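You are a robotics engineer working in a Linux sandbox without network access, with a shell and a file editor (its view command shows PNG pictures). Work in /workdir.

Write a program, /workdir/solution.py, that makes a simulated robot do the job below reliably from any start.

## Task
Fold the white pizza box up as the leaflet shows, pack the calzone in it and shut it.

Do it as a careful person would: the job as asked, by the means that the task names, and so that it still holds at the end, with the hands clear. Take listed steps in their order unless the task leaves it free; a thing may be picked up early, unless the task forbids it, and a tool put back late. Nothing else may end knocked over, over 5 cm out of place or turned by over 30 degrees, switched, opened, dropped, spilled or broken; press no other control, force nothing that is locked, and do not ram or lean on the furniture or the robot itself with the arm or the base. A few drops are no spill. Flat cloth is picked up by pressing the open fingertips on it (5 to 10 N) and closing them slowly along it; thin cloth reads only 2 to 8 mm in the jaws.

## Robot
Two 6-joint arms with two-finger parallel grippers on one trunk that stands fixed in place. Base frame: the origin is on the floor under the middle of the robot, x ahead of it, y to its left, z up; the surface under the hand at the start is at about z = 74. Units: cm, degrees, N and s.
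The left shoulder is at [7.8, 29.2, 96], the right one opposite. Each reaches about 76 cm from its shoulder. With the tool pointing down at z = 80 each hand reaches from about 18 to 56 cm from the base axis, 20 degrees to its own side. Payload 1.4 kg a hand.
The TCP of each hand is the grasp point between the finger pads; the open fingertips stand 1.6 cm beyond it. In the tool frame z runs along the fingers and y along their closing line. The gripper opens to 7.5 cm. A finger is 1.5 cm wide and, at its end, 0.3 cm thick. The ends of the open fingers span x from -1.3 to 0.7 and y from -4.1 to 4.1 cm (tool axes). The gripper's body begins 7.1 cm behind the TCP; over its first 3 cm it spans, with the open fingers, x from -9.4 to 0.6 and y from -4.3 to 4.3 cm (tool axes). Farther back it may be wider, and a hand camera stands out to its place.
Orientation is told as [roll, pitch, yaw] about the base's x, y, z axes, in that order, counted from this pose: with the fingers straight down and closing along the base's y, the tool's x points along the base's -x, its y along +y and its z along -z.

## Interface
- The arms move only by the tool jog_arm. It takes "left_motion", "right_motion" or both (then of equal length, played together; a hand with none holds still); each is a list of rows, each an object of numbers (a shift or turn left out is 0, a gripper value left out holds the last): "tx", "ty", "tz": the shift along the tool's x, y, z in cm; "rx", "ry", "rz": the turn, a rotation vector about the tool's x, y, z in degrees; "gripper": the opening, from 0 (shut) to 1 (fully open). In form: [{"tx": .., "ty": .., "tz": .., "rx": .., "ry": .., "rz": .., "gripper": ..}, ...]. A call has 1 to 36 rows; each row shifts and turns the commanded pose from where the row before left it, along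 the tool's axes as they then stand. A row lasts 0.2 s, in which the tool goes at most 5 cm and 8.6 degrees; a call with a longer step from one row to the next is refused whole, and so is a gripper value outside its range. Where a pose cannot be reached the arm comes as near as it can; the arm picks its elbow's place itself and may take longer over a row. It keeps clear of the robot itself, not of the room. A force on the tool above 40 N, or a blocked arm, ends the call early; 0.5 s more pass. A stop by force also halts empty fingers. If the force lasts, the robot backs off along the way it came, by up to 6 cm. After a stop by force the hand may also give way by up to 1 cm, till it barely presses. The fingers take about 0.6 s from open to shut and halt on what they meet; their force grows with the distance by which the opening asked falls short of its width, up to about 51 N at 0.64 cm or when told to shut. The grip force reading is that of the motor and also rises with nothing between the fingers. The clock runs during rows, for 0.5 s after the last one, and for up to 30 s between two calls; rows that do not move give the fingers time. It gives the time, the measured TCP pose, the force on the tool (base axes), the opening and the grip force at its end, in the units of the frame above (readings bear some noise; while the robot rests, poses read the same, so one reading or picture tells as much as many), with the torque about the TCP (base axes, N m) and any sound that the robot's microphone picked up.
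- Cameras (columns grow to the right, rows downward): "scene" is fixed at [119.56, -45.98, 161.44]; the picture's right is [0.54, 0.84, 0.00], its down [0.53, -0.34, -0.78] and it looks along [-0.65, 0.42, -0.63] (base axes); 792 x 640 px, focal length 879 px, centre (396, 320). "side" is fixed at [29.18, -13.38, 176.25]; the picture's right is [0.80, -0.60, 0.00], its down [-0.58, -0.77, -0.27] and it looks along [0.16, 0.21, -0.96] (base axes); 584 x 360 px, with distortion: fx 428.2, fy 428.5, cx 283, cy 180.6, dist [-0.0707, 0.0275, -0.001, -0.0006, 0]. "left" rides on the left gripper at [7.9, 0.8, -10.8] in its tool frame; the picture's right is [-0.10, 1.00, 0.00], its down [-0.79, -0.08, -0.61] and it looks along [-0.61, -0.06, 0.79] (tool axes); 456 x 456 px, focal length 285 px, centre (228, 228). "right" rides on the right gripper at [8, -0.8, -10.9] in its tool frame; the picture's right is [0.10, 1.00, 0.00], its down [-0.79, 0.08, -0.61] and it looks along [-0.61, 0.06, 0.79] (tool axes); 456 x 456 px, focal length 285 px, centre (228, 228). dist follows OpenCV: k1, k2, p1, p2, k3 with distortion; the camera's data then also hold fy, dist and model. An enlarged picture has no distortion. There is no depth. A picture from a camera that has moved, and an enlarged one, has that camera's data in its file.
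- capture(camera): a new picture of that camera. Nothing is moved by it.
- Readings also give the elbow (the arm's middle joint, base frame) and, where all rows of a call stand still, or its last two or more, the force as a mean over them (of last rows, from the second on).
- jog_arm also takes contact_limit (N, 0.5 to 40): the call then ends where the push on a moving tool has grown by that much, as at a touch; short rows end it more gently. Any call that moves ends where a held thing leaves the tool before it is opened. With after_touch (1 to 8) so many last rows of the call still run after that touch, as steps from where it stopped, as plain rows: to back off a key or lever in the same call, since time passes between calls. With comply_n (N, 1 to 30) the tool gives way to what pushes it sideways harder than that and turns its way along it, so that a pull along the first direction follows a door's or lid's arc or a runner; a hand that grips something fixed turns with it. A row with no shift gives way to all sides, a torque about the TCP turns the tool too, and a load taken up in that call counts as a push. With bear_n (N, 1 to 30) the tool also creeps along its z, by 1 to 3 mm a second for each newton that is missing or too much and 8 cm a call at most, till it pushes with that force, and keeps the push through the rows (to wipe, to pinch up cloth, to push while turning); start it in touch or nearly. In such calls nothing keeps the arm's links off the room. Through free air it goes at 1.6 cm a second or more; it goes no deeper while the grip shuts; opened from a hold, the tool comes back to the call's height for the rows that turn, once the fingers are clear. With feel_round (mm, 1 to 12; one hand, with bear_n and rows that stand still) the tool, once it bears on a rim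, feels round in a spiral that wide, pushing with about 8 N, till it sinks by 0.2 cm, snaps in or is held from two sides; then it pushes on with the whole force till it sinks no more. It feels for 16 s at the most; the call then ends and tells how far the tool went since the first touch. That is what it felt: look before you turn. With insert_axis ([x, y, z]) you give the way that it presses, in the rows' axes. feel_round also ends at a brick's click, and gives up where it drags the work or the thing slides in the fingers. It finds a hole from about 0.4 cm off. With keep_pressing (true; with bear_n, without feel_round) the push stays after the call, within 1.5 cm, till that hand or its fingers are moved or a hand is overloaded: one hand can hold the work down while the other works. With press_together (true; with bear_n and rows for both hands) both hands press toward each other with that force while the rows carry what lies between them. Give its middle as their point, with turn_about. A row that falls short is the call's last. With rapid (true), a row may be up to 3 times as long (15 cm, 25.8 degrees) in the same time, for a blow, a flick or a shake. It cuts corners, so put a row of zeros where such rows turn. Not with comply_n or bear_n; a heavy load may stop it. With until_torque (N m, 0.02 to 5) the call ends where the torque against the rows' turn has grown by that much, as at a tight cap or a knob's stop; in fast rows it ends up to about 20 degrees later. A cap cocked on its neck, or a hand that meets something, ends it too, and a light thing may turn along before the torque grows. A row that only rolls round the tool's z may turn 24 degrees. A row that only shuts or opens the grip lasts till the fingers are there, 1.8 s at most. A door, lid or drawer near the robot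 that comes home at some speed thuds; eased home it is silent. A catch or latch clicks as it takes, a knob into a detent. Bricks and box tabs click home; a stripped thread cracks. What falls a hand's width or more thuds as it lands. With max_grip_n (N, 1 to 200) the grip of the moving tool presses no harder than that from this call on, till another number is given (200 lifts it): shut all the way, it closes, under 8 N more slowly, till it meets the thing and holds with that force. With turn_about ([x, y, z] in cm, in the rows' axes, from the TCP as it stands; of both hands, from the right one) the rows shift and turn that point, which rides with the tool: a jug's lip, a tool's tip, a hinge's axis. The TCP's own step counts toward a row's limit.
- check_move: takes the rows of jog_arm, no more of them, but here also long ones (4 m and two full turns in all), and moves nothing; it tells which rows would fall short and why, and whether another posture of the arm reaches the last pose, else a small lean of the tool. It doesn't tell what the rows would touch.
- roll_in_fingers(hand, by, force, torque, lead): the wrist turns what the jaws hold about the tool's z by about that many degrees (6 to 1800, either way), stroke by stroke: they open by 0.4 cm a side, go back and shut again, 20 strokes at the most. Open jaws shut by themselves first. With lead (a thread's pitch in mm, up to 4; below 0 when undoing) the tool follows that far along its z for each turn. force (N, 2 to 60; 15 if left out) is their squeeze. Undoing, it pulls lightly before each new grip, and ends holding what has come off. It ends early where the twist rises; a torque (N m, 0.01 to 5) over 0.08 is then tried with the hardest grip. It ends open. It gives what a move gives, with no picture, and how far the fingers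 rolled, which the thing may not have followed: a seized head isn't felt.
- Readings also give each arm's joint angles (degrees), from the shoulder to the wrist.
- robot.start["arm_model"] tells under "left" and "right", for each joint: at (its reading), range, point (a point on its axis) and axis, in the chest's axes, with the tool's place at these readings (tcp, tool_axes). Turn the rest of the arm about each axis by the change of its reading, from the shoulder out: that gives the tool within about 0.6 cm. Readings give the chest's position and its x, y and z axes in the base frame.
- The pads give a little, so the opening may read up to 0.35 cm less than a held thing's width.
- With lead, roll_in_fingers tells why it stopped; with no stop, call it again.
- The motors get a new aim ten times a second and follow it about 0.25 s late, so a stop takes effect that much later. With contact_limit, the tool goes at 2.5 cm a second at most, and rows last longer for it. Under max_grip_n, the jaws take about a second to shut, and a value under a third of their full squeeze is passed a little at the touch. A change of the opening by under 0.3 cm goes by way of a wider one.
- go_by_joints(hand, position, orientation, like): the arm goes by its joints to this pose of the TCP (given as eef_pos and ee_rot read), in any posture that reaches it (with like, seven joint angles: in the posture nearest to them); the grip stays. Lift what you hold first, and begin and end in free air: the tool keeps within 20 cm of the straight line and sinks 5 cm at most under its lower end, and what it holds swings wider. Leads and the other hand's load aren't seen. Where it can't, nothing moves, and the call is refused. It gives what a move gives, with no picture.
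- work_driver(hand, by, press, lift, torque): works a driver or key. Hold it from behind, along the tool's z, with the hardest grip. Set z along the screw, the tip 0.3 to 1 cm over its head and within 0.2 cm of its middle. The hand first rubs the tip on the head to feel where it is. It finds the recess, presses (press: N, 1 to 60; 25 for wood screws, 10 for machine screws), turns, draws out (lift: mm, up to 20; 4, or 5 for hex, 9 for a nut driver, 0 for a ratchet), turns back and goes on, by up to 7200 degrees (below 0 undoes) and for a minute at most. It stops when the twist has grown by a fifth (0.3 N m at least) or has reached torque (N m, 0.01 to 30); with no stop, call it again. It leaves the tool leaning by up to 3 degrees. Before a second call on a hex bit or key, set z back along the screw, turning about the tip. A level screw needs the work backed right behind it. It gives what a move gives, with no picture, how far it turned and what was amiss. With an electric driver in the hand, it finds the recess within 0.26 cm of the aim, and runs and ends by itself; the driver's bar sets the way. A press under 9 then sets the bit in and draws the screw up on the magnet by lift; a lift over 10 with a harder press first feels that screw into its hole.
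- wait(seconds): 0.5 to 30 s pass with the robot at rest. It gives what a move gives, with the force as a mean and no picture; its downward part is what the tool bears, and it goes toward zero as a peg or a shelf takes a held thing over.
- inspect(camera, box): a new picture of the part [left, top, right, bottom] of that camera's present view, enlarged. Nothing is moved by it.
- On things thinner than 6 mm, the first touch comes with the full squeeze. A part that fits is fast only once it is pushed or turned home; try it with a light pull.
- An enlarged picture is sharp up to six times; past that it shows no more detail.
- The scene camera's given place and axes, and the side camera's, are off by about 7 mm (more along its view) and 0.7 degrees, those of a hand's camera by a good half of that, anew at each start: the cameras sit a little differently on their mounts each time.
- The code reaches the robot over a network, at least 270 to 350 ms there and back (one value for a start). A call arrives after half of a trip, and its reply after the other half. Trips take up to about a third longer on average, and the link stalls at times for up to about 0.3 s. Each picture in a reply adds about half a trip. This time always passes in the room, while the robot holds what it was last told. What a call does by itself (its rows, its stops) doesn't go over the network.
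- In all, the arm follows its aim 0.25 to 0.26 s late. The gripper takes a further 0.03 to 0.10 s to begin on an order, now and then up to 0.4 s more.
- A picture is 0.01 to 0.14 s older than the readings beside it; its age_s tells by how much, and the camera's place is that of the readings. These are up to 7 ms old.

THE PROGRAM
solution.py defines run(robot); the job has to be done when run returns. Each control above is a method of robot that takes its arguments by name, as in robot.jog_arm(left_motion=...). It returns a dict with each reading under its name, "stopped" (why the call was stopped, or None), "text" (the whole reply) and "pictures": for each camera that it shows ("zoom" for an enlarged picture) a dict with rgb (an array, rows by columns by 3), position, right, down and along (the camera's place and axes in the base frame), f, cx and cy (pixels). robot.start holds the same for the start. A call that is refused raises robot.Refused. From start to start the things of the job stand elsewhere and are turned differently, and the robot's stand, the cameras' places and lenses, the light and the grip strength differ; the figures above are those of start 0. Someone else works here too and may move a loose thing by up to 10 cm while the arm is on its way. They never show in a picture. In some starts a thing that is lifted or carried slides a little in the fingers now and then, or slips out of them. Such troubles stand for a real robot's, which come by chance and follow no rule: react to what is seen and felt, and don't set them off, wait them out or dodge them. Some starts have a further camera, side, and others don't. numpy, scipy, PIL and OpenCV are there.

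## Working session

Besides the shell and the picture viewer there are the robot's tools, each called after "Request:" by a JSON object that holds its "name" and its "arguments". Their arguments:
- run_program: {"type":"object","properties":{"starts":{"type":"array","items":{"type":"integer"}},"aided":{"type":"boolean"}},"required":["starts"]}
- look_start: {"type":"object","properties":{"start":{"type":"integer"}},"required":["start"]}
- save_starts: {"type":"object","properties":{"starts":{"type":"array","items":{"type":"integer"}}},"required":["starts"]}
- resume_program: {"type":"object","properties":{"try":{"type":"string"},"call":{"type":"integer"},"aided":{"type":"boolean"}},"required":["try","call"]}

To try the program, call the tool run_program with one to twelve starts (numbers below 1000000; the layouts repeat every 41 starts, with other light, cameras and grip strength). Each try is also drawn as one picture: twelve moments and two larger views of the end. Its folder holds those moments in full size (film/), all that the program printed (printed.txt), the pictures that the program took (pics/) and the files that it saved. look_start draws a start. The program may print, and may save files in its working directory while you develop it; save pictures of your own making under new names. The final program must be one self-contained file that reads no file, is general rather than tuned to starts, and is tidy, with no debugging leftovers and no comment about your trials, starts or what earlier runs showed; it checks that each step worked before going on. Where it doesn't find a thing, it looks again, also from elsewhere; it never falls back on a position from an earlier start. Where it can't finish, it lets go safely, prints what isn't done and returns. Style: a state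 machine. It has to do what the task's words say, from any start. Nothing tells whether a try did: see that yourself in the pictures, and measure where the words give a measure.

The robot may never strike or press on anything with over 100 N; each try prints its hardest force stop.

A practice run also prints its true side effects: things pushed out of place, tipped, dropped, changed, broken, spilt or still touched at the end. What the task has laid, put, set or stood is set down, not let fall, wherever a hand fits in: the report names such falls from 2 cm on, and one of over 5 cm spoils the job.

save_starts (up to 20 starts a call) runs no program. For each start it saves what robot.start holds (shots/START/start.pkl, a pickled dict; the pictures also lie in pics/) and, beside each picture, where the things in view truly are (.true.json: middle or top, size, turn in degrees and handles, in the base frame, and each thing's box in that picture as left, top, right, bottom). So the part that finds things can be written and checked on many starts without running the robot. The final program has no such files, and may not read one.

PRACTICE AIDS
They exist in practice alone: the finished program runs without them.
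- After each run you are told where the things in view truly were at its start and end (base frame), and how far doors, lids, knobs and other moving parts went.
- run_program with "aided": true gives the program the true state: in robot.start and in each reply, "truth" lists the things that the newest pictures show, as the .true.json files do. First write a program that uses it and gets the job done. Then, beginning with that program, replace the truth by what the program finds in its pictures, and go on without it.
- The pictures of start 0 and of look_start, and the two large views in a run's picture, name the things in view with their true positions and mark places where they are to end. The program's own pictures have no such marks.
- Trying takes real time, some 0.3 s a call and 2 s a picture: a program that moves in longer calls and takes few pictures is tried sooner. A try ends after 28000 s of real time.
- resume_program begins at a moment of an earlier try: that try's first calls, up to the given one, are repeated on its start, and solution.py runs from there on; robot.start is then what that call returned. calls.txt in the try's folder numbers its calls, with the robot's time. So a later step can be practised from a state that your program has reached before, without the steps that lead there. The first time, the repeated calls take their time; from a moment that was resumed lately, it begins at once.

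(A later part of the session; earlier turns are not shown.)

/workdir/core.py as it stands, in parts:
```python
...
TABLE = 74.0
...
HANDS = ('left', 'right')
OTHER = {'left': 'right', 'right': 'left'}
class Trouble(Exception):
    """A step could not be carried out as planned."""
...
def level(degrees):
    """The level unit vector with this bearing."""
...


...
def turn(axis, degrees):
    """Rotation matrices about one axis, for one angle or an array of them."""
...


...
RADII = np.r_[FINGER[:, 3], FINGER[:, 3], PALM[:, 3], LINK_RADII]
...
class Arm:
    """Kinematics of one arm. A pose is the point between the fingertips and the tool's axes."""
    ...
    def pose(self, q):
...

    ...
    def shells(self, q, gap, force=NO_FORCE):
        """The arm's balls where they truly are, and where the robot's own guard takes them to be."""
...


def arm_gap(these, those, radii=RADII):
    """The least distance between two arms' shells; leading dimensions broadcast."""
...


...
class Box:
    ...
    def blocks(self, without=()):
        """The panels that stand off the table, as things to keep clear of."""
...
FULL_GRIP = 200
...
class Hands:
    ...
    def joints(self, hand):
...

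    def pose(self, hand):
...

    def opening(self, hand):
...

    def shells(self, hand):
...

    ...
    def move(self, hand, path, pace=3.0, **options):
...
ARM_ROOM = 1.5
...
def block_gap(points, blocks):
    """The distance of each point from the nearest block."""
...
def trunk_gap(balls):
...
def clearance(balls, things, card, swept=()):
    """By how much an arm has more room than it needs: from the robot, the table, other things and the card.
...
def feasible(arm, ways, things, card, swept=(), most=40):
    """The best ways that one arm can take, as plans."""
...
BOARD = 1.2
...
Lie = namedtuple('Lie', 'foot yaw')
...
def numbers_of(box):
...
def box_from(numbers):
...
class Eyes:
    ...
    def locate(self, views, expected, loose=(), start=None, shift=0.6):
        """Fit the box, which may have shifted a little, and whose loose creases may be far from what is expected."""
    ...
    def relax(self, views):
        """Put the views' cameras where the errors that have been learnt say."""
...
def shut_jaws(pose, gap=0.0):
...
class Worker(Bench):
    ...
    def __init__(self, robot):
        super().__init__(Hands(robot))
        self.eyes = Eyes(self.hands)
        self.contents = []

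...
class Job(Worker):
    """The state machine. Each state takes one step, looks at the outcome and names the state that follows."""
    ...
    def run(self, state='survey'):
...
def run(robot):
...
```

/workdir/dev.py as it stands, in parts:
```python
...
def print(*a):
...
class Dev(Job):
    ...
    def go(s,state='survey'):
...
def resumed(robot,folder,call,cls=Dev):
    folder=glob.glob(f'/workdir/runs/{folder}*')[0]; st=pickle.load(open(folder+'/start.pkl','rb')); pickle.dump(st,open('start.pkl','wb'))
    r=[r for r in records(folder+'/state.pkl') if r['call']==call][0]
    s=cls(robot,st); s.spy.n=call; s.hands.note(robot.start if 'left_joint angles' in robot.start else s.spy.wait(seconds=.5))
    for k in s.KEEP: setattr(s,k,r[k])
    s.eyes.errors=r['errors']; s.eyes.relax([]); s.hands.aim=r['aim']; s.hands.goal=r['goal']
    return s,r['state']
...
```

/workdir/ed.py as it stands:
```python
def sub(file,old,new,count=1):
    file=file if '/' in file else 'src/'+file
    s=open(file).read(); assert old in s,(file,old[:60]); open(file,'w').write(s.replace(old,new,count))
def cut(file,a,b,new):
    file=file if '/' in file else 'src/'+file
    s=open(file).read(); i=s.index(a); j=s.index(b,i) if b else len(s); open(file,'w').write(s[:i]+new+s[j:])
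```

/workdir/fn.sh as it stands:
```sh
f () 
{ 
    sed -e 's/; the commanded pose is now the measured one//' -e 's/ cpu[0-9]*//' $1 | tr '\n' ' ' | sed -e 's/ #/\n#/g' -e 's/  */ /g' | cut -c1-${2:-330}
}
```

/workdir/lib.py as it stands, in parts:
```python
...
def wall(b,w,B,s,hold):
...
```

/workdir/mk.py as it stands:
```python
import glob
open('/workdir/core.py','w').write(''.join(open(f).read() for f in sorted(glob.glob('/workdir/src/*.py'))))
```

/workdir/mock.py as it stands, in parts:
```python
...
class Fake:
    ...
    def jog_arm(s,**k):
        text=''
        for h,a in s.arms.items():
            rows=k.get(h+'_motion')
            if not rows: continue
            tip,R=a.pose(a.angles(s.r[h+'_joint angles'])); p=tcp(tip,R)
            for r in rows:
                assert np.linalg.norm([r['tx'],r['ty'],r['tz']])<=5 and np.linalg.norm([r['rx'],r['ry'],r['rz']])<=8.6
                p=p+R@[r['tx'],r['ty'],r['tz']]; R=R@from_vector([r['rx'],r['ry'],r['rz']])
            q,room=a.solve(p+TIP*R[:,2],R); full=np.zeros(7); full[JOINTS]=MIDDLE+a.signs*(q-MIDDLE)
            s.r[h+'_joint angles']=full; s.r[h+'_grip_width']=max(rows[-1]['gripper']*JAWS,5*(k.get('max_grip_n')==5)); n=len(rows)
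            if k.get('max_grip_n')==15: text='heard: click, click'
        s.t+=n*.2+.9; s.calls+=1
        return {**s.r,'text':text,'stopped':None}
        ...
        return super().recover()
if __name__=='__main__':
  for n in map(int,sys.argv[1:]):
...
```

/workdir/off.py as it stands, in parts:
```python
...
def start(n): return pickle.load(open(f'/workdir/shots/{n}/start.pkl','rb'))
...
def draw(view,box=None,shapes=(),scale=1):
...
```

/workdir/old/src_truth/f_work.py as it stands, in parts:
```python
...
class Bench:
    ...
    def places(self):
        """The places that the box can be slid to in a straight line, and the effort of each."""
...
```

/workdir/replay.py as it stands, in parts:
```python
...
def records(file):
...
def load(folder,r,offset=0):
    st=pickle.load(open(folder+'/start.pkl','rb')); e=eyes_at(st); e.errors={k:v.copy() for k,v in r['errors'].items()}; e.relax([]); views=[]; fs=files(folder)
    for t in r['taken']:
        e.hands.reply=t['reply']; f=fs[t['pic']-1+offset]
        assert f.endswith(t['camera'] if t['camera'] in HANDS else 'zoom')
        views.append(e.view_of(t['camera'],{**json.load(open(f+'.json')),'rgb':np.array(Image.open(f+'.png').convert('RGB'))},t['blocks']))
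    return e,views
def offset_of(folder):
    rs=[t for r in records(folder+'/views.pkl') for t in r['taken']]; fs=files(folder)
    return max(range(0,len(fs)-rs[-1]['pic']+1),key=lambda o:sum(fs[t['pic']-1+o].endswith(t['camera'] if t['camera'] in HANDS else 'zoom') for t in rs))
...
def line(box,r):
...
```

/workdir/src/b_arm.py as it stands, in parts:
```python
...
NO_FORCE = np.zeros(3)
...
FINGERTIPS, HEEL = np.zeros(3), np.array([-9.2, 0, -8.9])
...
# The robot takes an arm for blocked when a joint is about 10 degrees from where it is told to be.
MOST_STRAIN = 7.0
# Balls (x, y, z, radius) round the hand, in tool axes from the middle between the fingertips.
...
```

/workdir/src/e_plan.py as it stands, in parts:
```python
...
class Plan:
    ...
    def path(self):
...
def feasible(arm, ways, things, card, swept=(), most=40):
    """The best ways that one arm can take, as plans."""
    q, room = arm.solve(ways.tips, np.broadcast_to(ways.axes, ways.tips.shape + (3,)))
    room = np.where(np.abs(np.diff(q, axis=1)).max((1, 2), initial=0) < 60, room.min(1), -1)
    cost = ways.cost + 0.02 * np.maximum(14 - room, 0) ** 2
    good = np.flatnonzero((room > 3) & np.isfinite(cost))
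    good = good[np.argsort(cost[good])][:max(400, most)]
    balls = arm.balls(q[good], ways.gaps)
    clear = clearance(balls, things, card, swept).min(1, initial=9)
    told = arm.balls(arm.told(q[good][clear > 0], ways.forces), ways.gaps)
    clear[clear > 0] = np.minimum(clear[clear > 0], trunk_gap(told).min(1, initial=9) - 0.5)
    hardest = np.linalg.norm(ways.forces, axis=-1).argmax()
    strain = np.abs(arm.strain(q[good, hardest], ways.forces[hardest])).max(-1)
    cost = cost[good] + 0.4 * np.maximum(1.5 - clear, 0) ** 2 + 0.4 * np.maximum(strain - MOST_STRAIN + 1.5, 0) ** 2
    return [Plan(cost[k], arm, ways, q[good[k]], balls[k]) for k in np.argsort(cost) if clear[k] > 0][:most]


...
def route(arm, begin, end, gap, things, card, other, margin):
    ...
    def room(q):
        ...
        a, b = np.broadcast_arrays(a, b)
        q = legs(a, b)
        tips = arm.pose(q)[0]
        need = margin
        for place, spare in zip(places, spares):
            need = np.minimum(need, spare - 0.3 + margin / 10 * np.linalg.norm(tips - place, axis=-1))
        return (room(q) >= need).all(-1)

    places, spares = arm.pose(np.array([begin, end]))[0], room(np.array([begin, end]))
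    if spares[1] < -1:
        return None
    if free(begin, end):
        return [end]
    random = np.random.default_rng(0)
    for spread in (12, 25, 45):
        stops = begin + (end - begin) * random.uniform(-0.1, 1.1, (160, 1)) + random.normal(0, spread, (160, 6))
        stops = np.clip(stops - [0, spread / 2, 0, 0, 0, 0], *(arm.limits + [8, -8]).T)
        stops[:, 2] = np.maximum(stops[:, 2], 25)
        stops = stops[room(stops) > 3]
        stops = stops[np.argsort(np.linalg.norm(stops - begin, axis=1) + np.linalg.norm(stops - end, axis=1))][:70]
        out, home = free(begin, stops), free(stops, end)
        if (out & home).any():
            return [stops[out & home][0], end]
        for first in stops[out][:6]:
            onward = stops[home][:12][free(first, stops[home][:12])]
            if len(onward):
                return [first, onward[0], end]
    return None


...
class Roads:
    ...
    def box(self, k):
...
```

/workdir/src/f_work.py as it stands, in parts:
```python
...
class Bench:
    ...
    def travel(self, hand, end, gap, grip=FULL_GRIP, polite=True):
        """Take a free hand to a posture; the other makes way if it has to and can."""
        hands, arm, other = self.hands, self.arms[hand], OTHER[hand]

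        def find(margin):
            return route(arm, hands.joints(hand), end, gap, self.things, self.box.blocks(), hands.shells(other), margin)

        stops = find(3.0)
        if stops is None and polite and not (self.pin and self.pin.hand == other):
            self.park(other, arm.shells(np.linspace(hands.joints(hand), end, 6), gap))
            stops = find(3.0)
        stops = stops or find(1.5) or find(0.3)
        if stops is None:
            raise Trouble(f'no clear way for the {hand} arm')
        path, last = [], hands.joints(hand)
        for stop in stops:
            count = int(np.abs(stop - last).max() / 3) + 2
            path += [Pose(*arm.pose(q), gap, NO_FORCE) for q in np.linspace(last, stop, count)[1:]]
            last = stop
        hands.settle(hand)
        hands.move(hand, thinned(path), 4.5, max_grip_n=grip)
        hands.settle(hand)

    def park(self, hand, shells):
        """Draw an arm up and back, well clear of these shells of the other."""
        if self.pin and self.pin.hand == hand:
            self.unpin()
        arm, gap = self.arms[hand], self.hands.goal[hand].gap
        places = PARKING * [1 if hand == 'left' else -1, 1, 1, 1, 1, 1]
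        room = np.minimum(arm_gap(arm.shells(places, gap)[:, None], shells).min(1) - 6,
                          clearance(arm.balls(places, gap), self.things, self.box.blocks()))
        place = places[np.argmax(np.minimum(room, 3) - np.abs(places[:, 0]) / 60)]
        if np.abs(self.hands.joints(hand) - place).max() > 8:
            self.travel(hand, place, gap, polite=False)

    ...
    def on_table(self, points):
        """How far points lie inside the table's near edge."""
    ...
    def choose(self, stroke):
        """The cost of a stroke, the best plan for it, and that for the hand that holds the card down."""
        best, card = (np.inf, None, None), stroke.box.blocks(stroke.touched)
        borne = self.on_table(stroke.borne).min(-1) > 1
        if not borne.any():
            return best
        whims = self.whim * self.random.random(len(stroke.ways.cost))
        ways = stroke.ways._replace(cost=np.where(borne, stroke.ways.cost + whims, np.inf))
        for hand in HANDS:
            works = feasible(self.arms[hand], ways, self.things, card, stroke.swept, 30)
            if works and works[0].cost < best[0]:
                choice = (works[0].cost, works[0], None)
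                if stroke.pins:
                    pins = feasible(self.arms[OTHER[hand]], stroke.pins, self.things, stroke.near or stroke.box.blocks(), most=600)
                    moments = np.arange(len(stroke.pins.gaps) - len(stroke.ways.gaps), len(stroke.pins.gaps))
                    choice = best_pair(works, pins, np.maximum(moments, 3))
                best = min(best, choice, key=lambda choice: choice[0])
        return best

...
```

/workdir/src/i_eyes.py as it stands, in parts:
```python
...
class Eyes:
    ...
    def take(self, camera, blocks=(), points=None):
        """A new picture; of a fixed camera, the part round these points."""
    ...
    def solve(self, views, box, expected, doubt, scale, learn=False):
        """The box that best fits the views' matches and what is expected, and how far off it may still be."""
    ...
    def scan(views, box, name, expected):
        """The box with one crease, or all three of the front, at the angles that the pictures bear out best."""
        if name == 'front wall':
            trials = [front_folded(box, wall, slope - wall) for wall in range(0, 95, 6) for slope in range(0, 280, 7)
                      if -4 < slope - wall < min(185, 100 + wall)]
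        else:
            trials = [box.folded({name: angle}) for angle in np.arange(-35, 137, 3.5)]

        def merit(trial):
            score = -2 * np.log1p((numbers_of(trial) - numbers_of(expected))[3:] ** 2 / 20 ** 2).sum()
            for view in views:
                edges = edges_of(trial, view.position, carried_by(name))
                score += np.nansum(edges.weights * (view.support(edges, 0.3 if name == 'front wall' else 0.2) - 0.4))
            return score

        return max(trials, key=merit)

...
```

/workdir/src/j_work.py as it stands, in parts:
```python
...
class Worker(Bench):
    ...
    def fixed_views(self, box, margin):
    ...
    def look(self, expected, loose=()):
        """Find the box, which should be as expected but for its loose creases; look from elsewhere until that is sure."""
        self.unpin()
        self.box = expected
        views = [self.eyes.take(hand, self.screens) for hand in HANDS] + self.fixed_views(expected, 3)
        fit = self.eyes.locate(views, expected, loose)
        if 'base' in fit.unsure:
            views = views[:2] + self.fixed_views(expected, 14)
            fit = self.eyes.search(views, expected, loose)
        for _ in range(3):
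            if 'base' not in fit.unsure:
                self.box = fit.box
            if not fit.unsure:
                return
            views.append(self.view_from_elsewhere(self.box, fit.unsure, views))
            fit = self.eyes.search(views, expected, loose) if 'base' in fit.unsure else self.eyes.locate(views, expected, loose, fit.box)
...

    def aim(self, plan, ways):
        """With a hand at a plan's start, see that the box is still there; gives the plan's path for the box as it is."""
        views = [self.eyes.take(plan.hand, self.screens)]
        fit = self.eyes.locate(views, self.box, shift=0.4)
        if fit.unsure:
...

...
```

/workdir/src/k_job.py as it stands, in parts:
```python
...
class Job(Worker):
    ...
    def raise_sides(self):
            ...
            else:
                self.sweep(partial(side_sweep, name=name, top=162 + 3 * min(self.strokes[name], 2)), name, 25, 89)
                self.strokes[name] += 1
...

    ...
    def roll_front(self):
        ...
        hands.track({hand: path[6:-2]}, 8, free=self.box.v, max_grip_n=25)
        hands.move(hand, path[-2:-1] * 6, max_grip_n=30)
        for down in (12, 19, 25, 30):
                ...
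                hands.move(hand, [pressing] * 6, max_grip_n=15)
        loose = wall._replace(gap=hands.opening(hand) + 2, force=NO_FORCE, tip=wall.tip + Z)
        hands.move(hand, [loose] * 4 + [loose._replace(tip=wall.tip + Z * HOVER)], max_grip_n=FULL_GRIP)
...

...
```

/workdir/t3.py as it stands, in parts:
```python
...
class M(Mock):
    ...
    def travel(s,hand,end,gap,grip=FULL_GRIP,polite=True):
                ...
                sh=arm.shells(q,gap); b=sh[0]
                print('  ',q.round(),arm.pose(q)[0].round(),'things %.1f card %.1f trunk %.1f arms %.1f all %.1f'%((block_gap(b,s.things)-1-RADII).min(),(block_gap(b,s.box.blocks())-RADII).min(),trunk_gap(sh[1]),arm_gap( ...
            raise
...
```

```bash
cd /workdir; python3 - <<'E'
from ed import *
cut('k_job.py',"        hands.move(hand, path[-2:-1] * 6, max_grip_n=30)","        loose = wall._replace",'''        for lean, down in ((0, 20), (-10, 22), (-18, 25), (0, 28)):
            if hands.opening(hand) > 3.2 or hands.clicks >= clicks + 2:
                break
            grip = wall._replace(axes=turn(self.box.u, lean) @ wall.axes, force=NO_FORCE)
            hands.move(hand, [shut_jaws(grip, hands.opening(hand) + 0.4)] * 4 * bool(lean) + [grip] * 7, max_grip_n=FULL_GRIP)
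            if hands.opening(hand) < 1.25:
                pressing = wall._replace(force=-Z * down, spot=HEEL)
                hands.move(hand, [pressing] * 6, max_grip_n=4)
                hands.move(hand, [shut_jaws(pressing, 1.3)] * 6)
''')
sub('b_arm.py','MOST_STRAIN = 7.0','MOST_STRAIN = 7.5')
sub('e_plan.py','strain - MOST_STRAIN + 1.5','strain - MOST_STRAIN + 2')
sub('./mock.py',"if k.get('max_grip_n')==15","if k.get('max_grip_n')==4")
E
python3 mk.py; . fn.sh; for n in 63 46; do echo == $n; f runs/080_start$n/log.txt 420 | sed -e 's/ aim [0-9]v//g' -e 's/ z([^)]*)//g' -e 's/ d([^)]*)//g' | grep -E "SIDES|EARS|CREASE" | grep look | head -14; done; tail -12 runs/080_start63/log.txt | cut -c1-200
```

```text
== 63
#41 t98 CREASE_FRONT r c1.5 look 4v box(38.8 3.0 48.7) wt=4 iw=11
#51 t126 CREASE_FRONT r c1.6 look 4v box(38.7 3.1 48.6) iw=22
#61 t148 RAISE_SIDES goal (38.7 9.1 36.6) 0s slide l c0.0 look 4v box(39.0 7.8 43.1) l c0.0 look 4v box(38.8 7.5 42.8) ls=12
#84 t197 RAISE_SIDES l c0.0 look 4v box(38.6 7.4 42.5) ls=28
#94 t218 RAISE_SIDES err(-0.1 -0.3 -0.1) l c0.0 r c0.7 look 5v box(38.6 7.4 42.6) ls=44 lfe=0 lbe=0
#133 t297 RAISE_SIDES err(-0.2 -0.4 -0.0) l c0.3 r c0.3 look 4v Elfe+13 BAD box(38.6 7.5 42.4) ls=95 lfe=-39 lbe=-39
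#172 t371 RAISE_SIDES err(-0.3 0.2 -0.1) l c0.2 look 4v box(39.0 7.7 42.7) rs=9
#183 t397 RAISE_SIDES l c0.2 look 4v box(38.9 7.7 42.5) rs=23
#193 t420 RAISE_SIDES r c0.4 l c0.7 look 5v box(38.9 7.6 42.5) rs=93 rfe=-33 rbe=-33
#231 t501 FOLD_EARS l c0.3 r c2.5 look 4v box(38.8 8.1 42.7) wt=7 ls=84 lfe=98
#273 t574 FOLD_EARS r c0.8 l c2.0 look 4v box(38.5 6.4 49.0) rs=93 rbe=4
#318 t647 FOLD_EARS r c0.3 l c2.0 look 4v box(38.5 6.4 48.9) rs=85 rbe=92
#348 t702 FOLD_EARS goal (38.5 12.4 60.9) 2s carry l c0.0 look 4v box(38.6 12.1 59.6) ls=91 r c1.1 err(-0.4 0.2 0.2) l c2.9 look 4v box(38.5 12.0 59.8) rs=82 rfe=93
#407 t795 FOLD_EARS goal (47.5 6.1 89.8) 3s carry r c1.1 look 4v err(-0.0 0.3 -0.6) box(47.5 6.0 88.6) l c0.5 r c3.4 look 4v box(47.5 5.9 88.6) ls=86 lbe=93
== 46
#42 t119 CREASE_FRONT err(-0.4 -0.2 0.1) r c0.1 look 4v box(29.3 6.8 45.3) iw=-0
#52 t145 CREASE_FRONT err(-0.4 -0.1 0.0) r c0.1 look 4v box(29.2 6.9 45.2) iw=7
#62 t167 CREASE_FRONT err(-0.3 -0.0 0.2) r c0.1 look 4v box(29.0 7.1 45.1) iw=17
#72 t188 RAISE_SIDES goal (35.0 1.1 45.1) 0s slide l c0.2 look 4v box(33.9 2.2 45.3) l c0.7 look 4v box(34.3 2.9 46.2) ls=8
#100 t243 RAISE_SIDES err(0.3 0.2 0.4) l c0.6 look 4v box(34.7 3.4 45.9) ls=25
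#110 t266 RAISE_SIDES l c0.0 r c0.7 look 5v box(34.8 3.7 45.0) ls=90 lfe=-23 lbe=-23
#145 t342 RAISE_SIDES l c0.0 look 4v box(34.7 3.7 44.9) rs=12
#155 t364 RAISE_SIDES l c0.0 look 4v box(34.0 3.2 44.7) rs=24
#165 t386 RAISE_SIDES goal (34.0 -8.8 20.7) 1s carry l c0.1 look 4v box(34.5 -8.3 21.3) r c0.0 err(-0.3 0.0 -0.2) l c1.0 look 5v box(34.4 -8.4 21.4) rs=93 rfe=-36 rbe=-35
#210 t481 FOLD_EARS l c1.2 Ers+7 r c0.8 look 4v box(34.5 -8.5 21.3) ls=81 lfe=92 rs=85
#239 t537 FOLD_EARS r c0.4 l c1.7 look 4v box(34.4 -8.4 21.3) rs=85 rbe=94
#271 t600 FOLD_EARS l c0.7 err(-0.3 -0.2 -0.2) r c4.1 look 4v box(34.5 -8.5 21.1) rs=82 rfe=92
#302 t665 FOLD_EARS goal (40.5 -20.5 -2.9) 1s carry err(-0.3 0.1 0.5) r c0.0 look 4v box(39.9 -20.2 -2.7) rs=90 err(-0.4 -0.2 0.6) r c0.7 err(3.0 1.7 7.1) BAD tilt32 l c2.3 Trouble while folding the ears in: the box is not as it was
#325 t714 FOLD_EARS goal (38.9 -22.5 -24.2) 2s carry err(-0.1 -0.4 0.7) r c0.0 look 4v box(38.8 -22.7 -22.7) err(-0.4 -0.2 -0.0) r c0.3 l c2.6 look 4v box(38.7 -22.6 -22.7) ls=81 lbe=93
   carry
   aim 1v err(0.0 -0.4 -0.1) Eiw+4 l c0.0 z(-0.0 0.0 -1.0) d(-0.0 -0.3 0.0)
   look 4v box(35.8 -2.9 5.3) ls=91
   aim 1v err(0.3 -0.0 0.2) l c0.0 z(0.0 0.0 -1.0) d(0.1 -0.0 -0.0)
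   aim 1v err(0.4 0.0 -0.0) r c0.3 z(0.0 0.4 -0.9) d(0.5 0.2 0.0)
   look 4v box(35.8 -2.7 5.3) fw=52
#500 t1006 cpu55 RAISE_FRONT
#500 t1006 cpu55 ROLL_FRONT
   aim 1v l c0.3 z(-0.0 -0.3 -0.9)
Trouble while rolling the inner wall in and latching it: the box is not as it was
STOPPED
END t1017 cpu56 calls 502 pics 161
```

```bash
cd /workdir; python3 - <<'E'
from ed import *
sub('f_work.py',"""                    pins = feasible(self.arms[OTHER[hand]], stroke.pins, self.things, stroke.near or stroke.box.blocks(), most=600)
""","""                    pins = feasible(self.arms[OTHER[hand]], holds, self.things, stroke.near or stroke.box.blocks(), most=600)
""")
sub('f_work.py',"""        for hand in HANDS:
            works = feasible(""","""        if stroke.pins:
            tipping = (self.on_table(stroke.pins.tips[:, -1]) < 2) & (stroke.pins.forces[-1, 2] < 0)
            holds = stroke.pins._replace(cost=np.where(tipping, np.inf, stroke.pins.cost))
        for hand in HANDS:
            works = feasible(""")
E
python3 mk.py; cat > whatif.py <<'E'
"""Planning-only continuation from a state of a real run."""
from mock import *
from replay import records
import traceback, glob
class W(Mock):
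    def __init__(s,folder,call):
        f=Fake(0); f.start=pickle.load(open(folder+'/start.pkl','rb')); f.arms={h:Arm(f.start,h) for h in HANDS}
        f.r=[r for r in records(folder+'/views.pkl') if r.get('call',0)<=call and r['taken']][-1]['taken'][-1]['reply']
        Job.__init__(s,f); s.hands.reply=dict(f.r); r=[r for r in records(folder+'/state.pkl') if r['call']==call][0]
        for k in ('box','leaflet','board','edge','strokes','contents'): setattr(s,k,r[k])
        s.eyes.errors=r['errors']; s.eyes.relax([]); s.hands.aim=r['aim']; s.hands.goal=r['goal']; s.state=r['state']; s.log=[]; s.eyes.take=lambda *a:None
        s.cz=Lie(np.r_[s.board[:2],TABLE+BOARD],s.board[2])
    def recover(s): raise KeyboardInterrupt
    def travel(s,hand,end,gap,grip=FULL_GRIP,polite=True):
        try: super().travel(hand,end,gap,grip,polite)
        except Trouble:
            h=s.hands; arm=s.arms[hand]; o=h.shells(OTHER[hand])
            builtins.print([f.name for f in traceback.extract_stack()][-5:],hand,'pin',s.pin and s.pin.hand,'box',numbers_of(s.box)[:3],'other',h.joints(OTHER[hand]).round())
            for q in (h.joints(hand),end):
                sh=arm.shells(q,gap); b=sh[0]
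                builtins.print('  ',q.round(),arm.pose(q)[0].round(),'things %.1f card %.1f trunk %.1f arms %.1f all %.1f'%((block_gap(b,s.things)-1-RADII).min(),(block_gap(b,s.box.blocks())-RADII).min(),trunk_gap(sh[1]),arm_gap(sh,o)-ARM_ROOM,clearance(b,s.things,s.box.blocks())))
            raise
if __name__=='__main__':
    m=W(glob.glob('runs/'+sys.argv[1])[0],int(sys.argv[2])); core.print=lambda x:m.log.append('<'+x.replace('Trouble while ','')+'>')
    try: m.run(m.state)
    except KeyboardInterrupt: pass
    builtins.print(' '.join(m.log))
E
python3 whatif.py 080_start63 395; cat > t1.py <<'E'
from replay import *
folder='runs/080_start63'; r=[r for r in records(folder+'/views.pkl') if r['kind']=='aim'][-1]
e,views=load(folder,r); X=box_from(r['expected']); fit=e.locate(views,X,shift=.4); print(fit.unsure,fit.share,numbers_of(fit.box)-r['expected'],line(fit.box,r))
cv2.imwrite('/tmp/a.png',np.hstack([draw(views[0],fit.box),draw(views[0],X)]))
E
python3 t1.py
```

```text
['carry', 'carry', 'make_way', 'park', 'travel'] right pin None box [38.54 12.04 59.81] other [-29.  38.  86.  46.  84.  33.]
   [ 62.  39.  82.  41.  96. -28.] [32. 10. 84.] things 27.6 card 5.5 trunk 8.9 arms -0.1 all 5.5
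   [ -0. -22. 100.  70.  90.   0.] [ 31. -30. 107.] things 38.8 card 42.3 trunk 19.4 arms 31.1 all 7.0
[45,12,72 4s] Cl <folding the ears in: no clear way for the right arm>
[] 0.7320295683115987 [-0.16 -0.32  0.18  1.21  0.68 82.53 -0.08 -0.    0.   -0.91  0.    0.31 -0.07  0.17  0.    0.21 -0.51]  iw+84
```

```bash
cd /workdir; python3 - <<'E'
from ed import *
cut('j_work.py',"        views = [self.eyes.take(plan.hand, self.screens)]\n        fit","        self.box = fit.box\n        view, first",'''        def changed(fit):
            change = np.abs(numbers_of(fit.box) - numbers_of(self.box))
            return 'base' in fit.unsure or change.max() > 15 or np.linalg.norm(change[:2]) > 1.5

        views = [self.eyes.take(plan.hand, self.screens)]
        fit = self.eyes.locate(views, self.box, shift=0.4)
        if fit.unsure or changed(fit):
            views += [self.eyes.take(OTHER[plan.hand], self.screens)] + self.fixed_views(self.box, 3)
            fit = self.eyes.locate(views, self.box, shift=0.4)
        if changed(fit):
            raise Trouble('the box is not as it was')
''')
sub('e_plan.py',"""        stops[:, 2] = np.maximum(stops[:, 2], 25)
""","""        stops[:, 2] = np.maximum(stops[:, 2], 25)
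        near, inside = arm.solve(places[:, None] + (ASIDE + Z) * spread / 4, attitude[:, None])
        stops = np.r_[stops, near[inside > 4]]
""")
sub('e_plan.py',"    places, spares = arm.pose(np.array([begin, end]))[0], room(np.array([begin, end]))","    (places, attitude), spares = arm.pose(np.array([begin, end])), room(np.array([begin, end]))")
sub('e_plan.py',"BULKY =","ASIDE = np.r_[level(np.arange(0, 360, 45)), [Z]]\nBULKY =")
sub('e_plan.py',"][:70]","][:100]")
sub('e_plan.py',"stops[out][:6]","stops[out][:10]")
sub('f_work.py',"self.park(other, arm.shells(np.linspace(hands.joints(hand), end, 6), gap))","self.park(other, arm.shells(np.linspace(hands.joints(hand), end, 6), gap), False)")
sub('f_work.py',"def park(self, hand, shells):","def park(self, hand, shells, polite=True):")
sub('f_work.py',"self.travel(hand, place, gap, polite=False)","self.travel(hand, place, gap, polite=polite)")
sub('k_job.py',"top=162 + 3","top=158 + 4")
sub('i_eyes.py',"np.arange(-35, 137, 3.5)","np.arange(-49, 137, 3.5)")
E
python3 mk.py; python3 whatif.py 080_start63 395; grep -n "solve" src/b_arm.py | head -2
```

```text
[45,12,72 3s] Cl ls:4 rs:0 [36,0,6 2s] Cl fw:0 fw:1 lf:0 lf:1 [36,-6,18 0s] Cr rlw:0 rlw:2 [42,-6,6 0s] Cr llw:1 [39,-12,-18 4s] Cr llw:1 bw:0 l:3 l:3 <The box is folded, the calzone is in it and the lid is shut.>
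81:    def solve(self, tip, axes):
```

```bash
cd /workdir; cat > solution.py <<'E'
import sys; sys.path.insert(0,'/workdir')
from dev import *
def run(robot):
    d=Dev(robot); d.LIMIT=2700; d.TROUBLES=5; d.SHARE=.7; d.go()
E
cat >> fn.sh <<'E'
g () { f $1 ${2:-420} | sed -e 's/ aim [0-9]v/ a/g' -e 's/ z([^)]*)//g' -e 's/ d([^)]*)//g' -e 's/ err([^)]*)\( [lr] c\)/\1/g' -e 's/look \([0-9]\)v/L\1/g' -e 's/ box(/ (/g' | grep -v '^#[0-9]* t[0-9]* [A-Z_]* *$'; }
E
```

```text
(no output)
```

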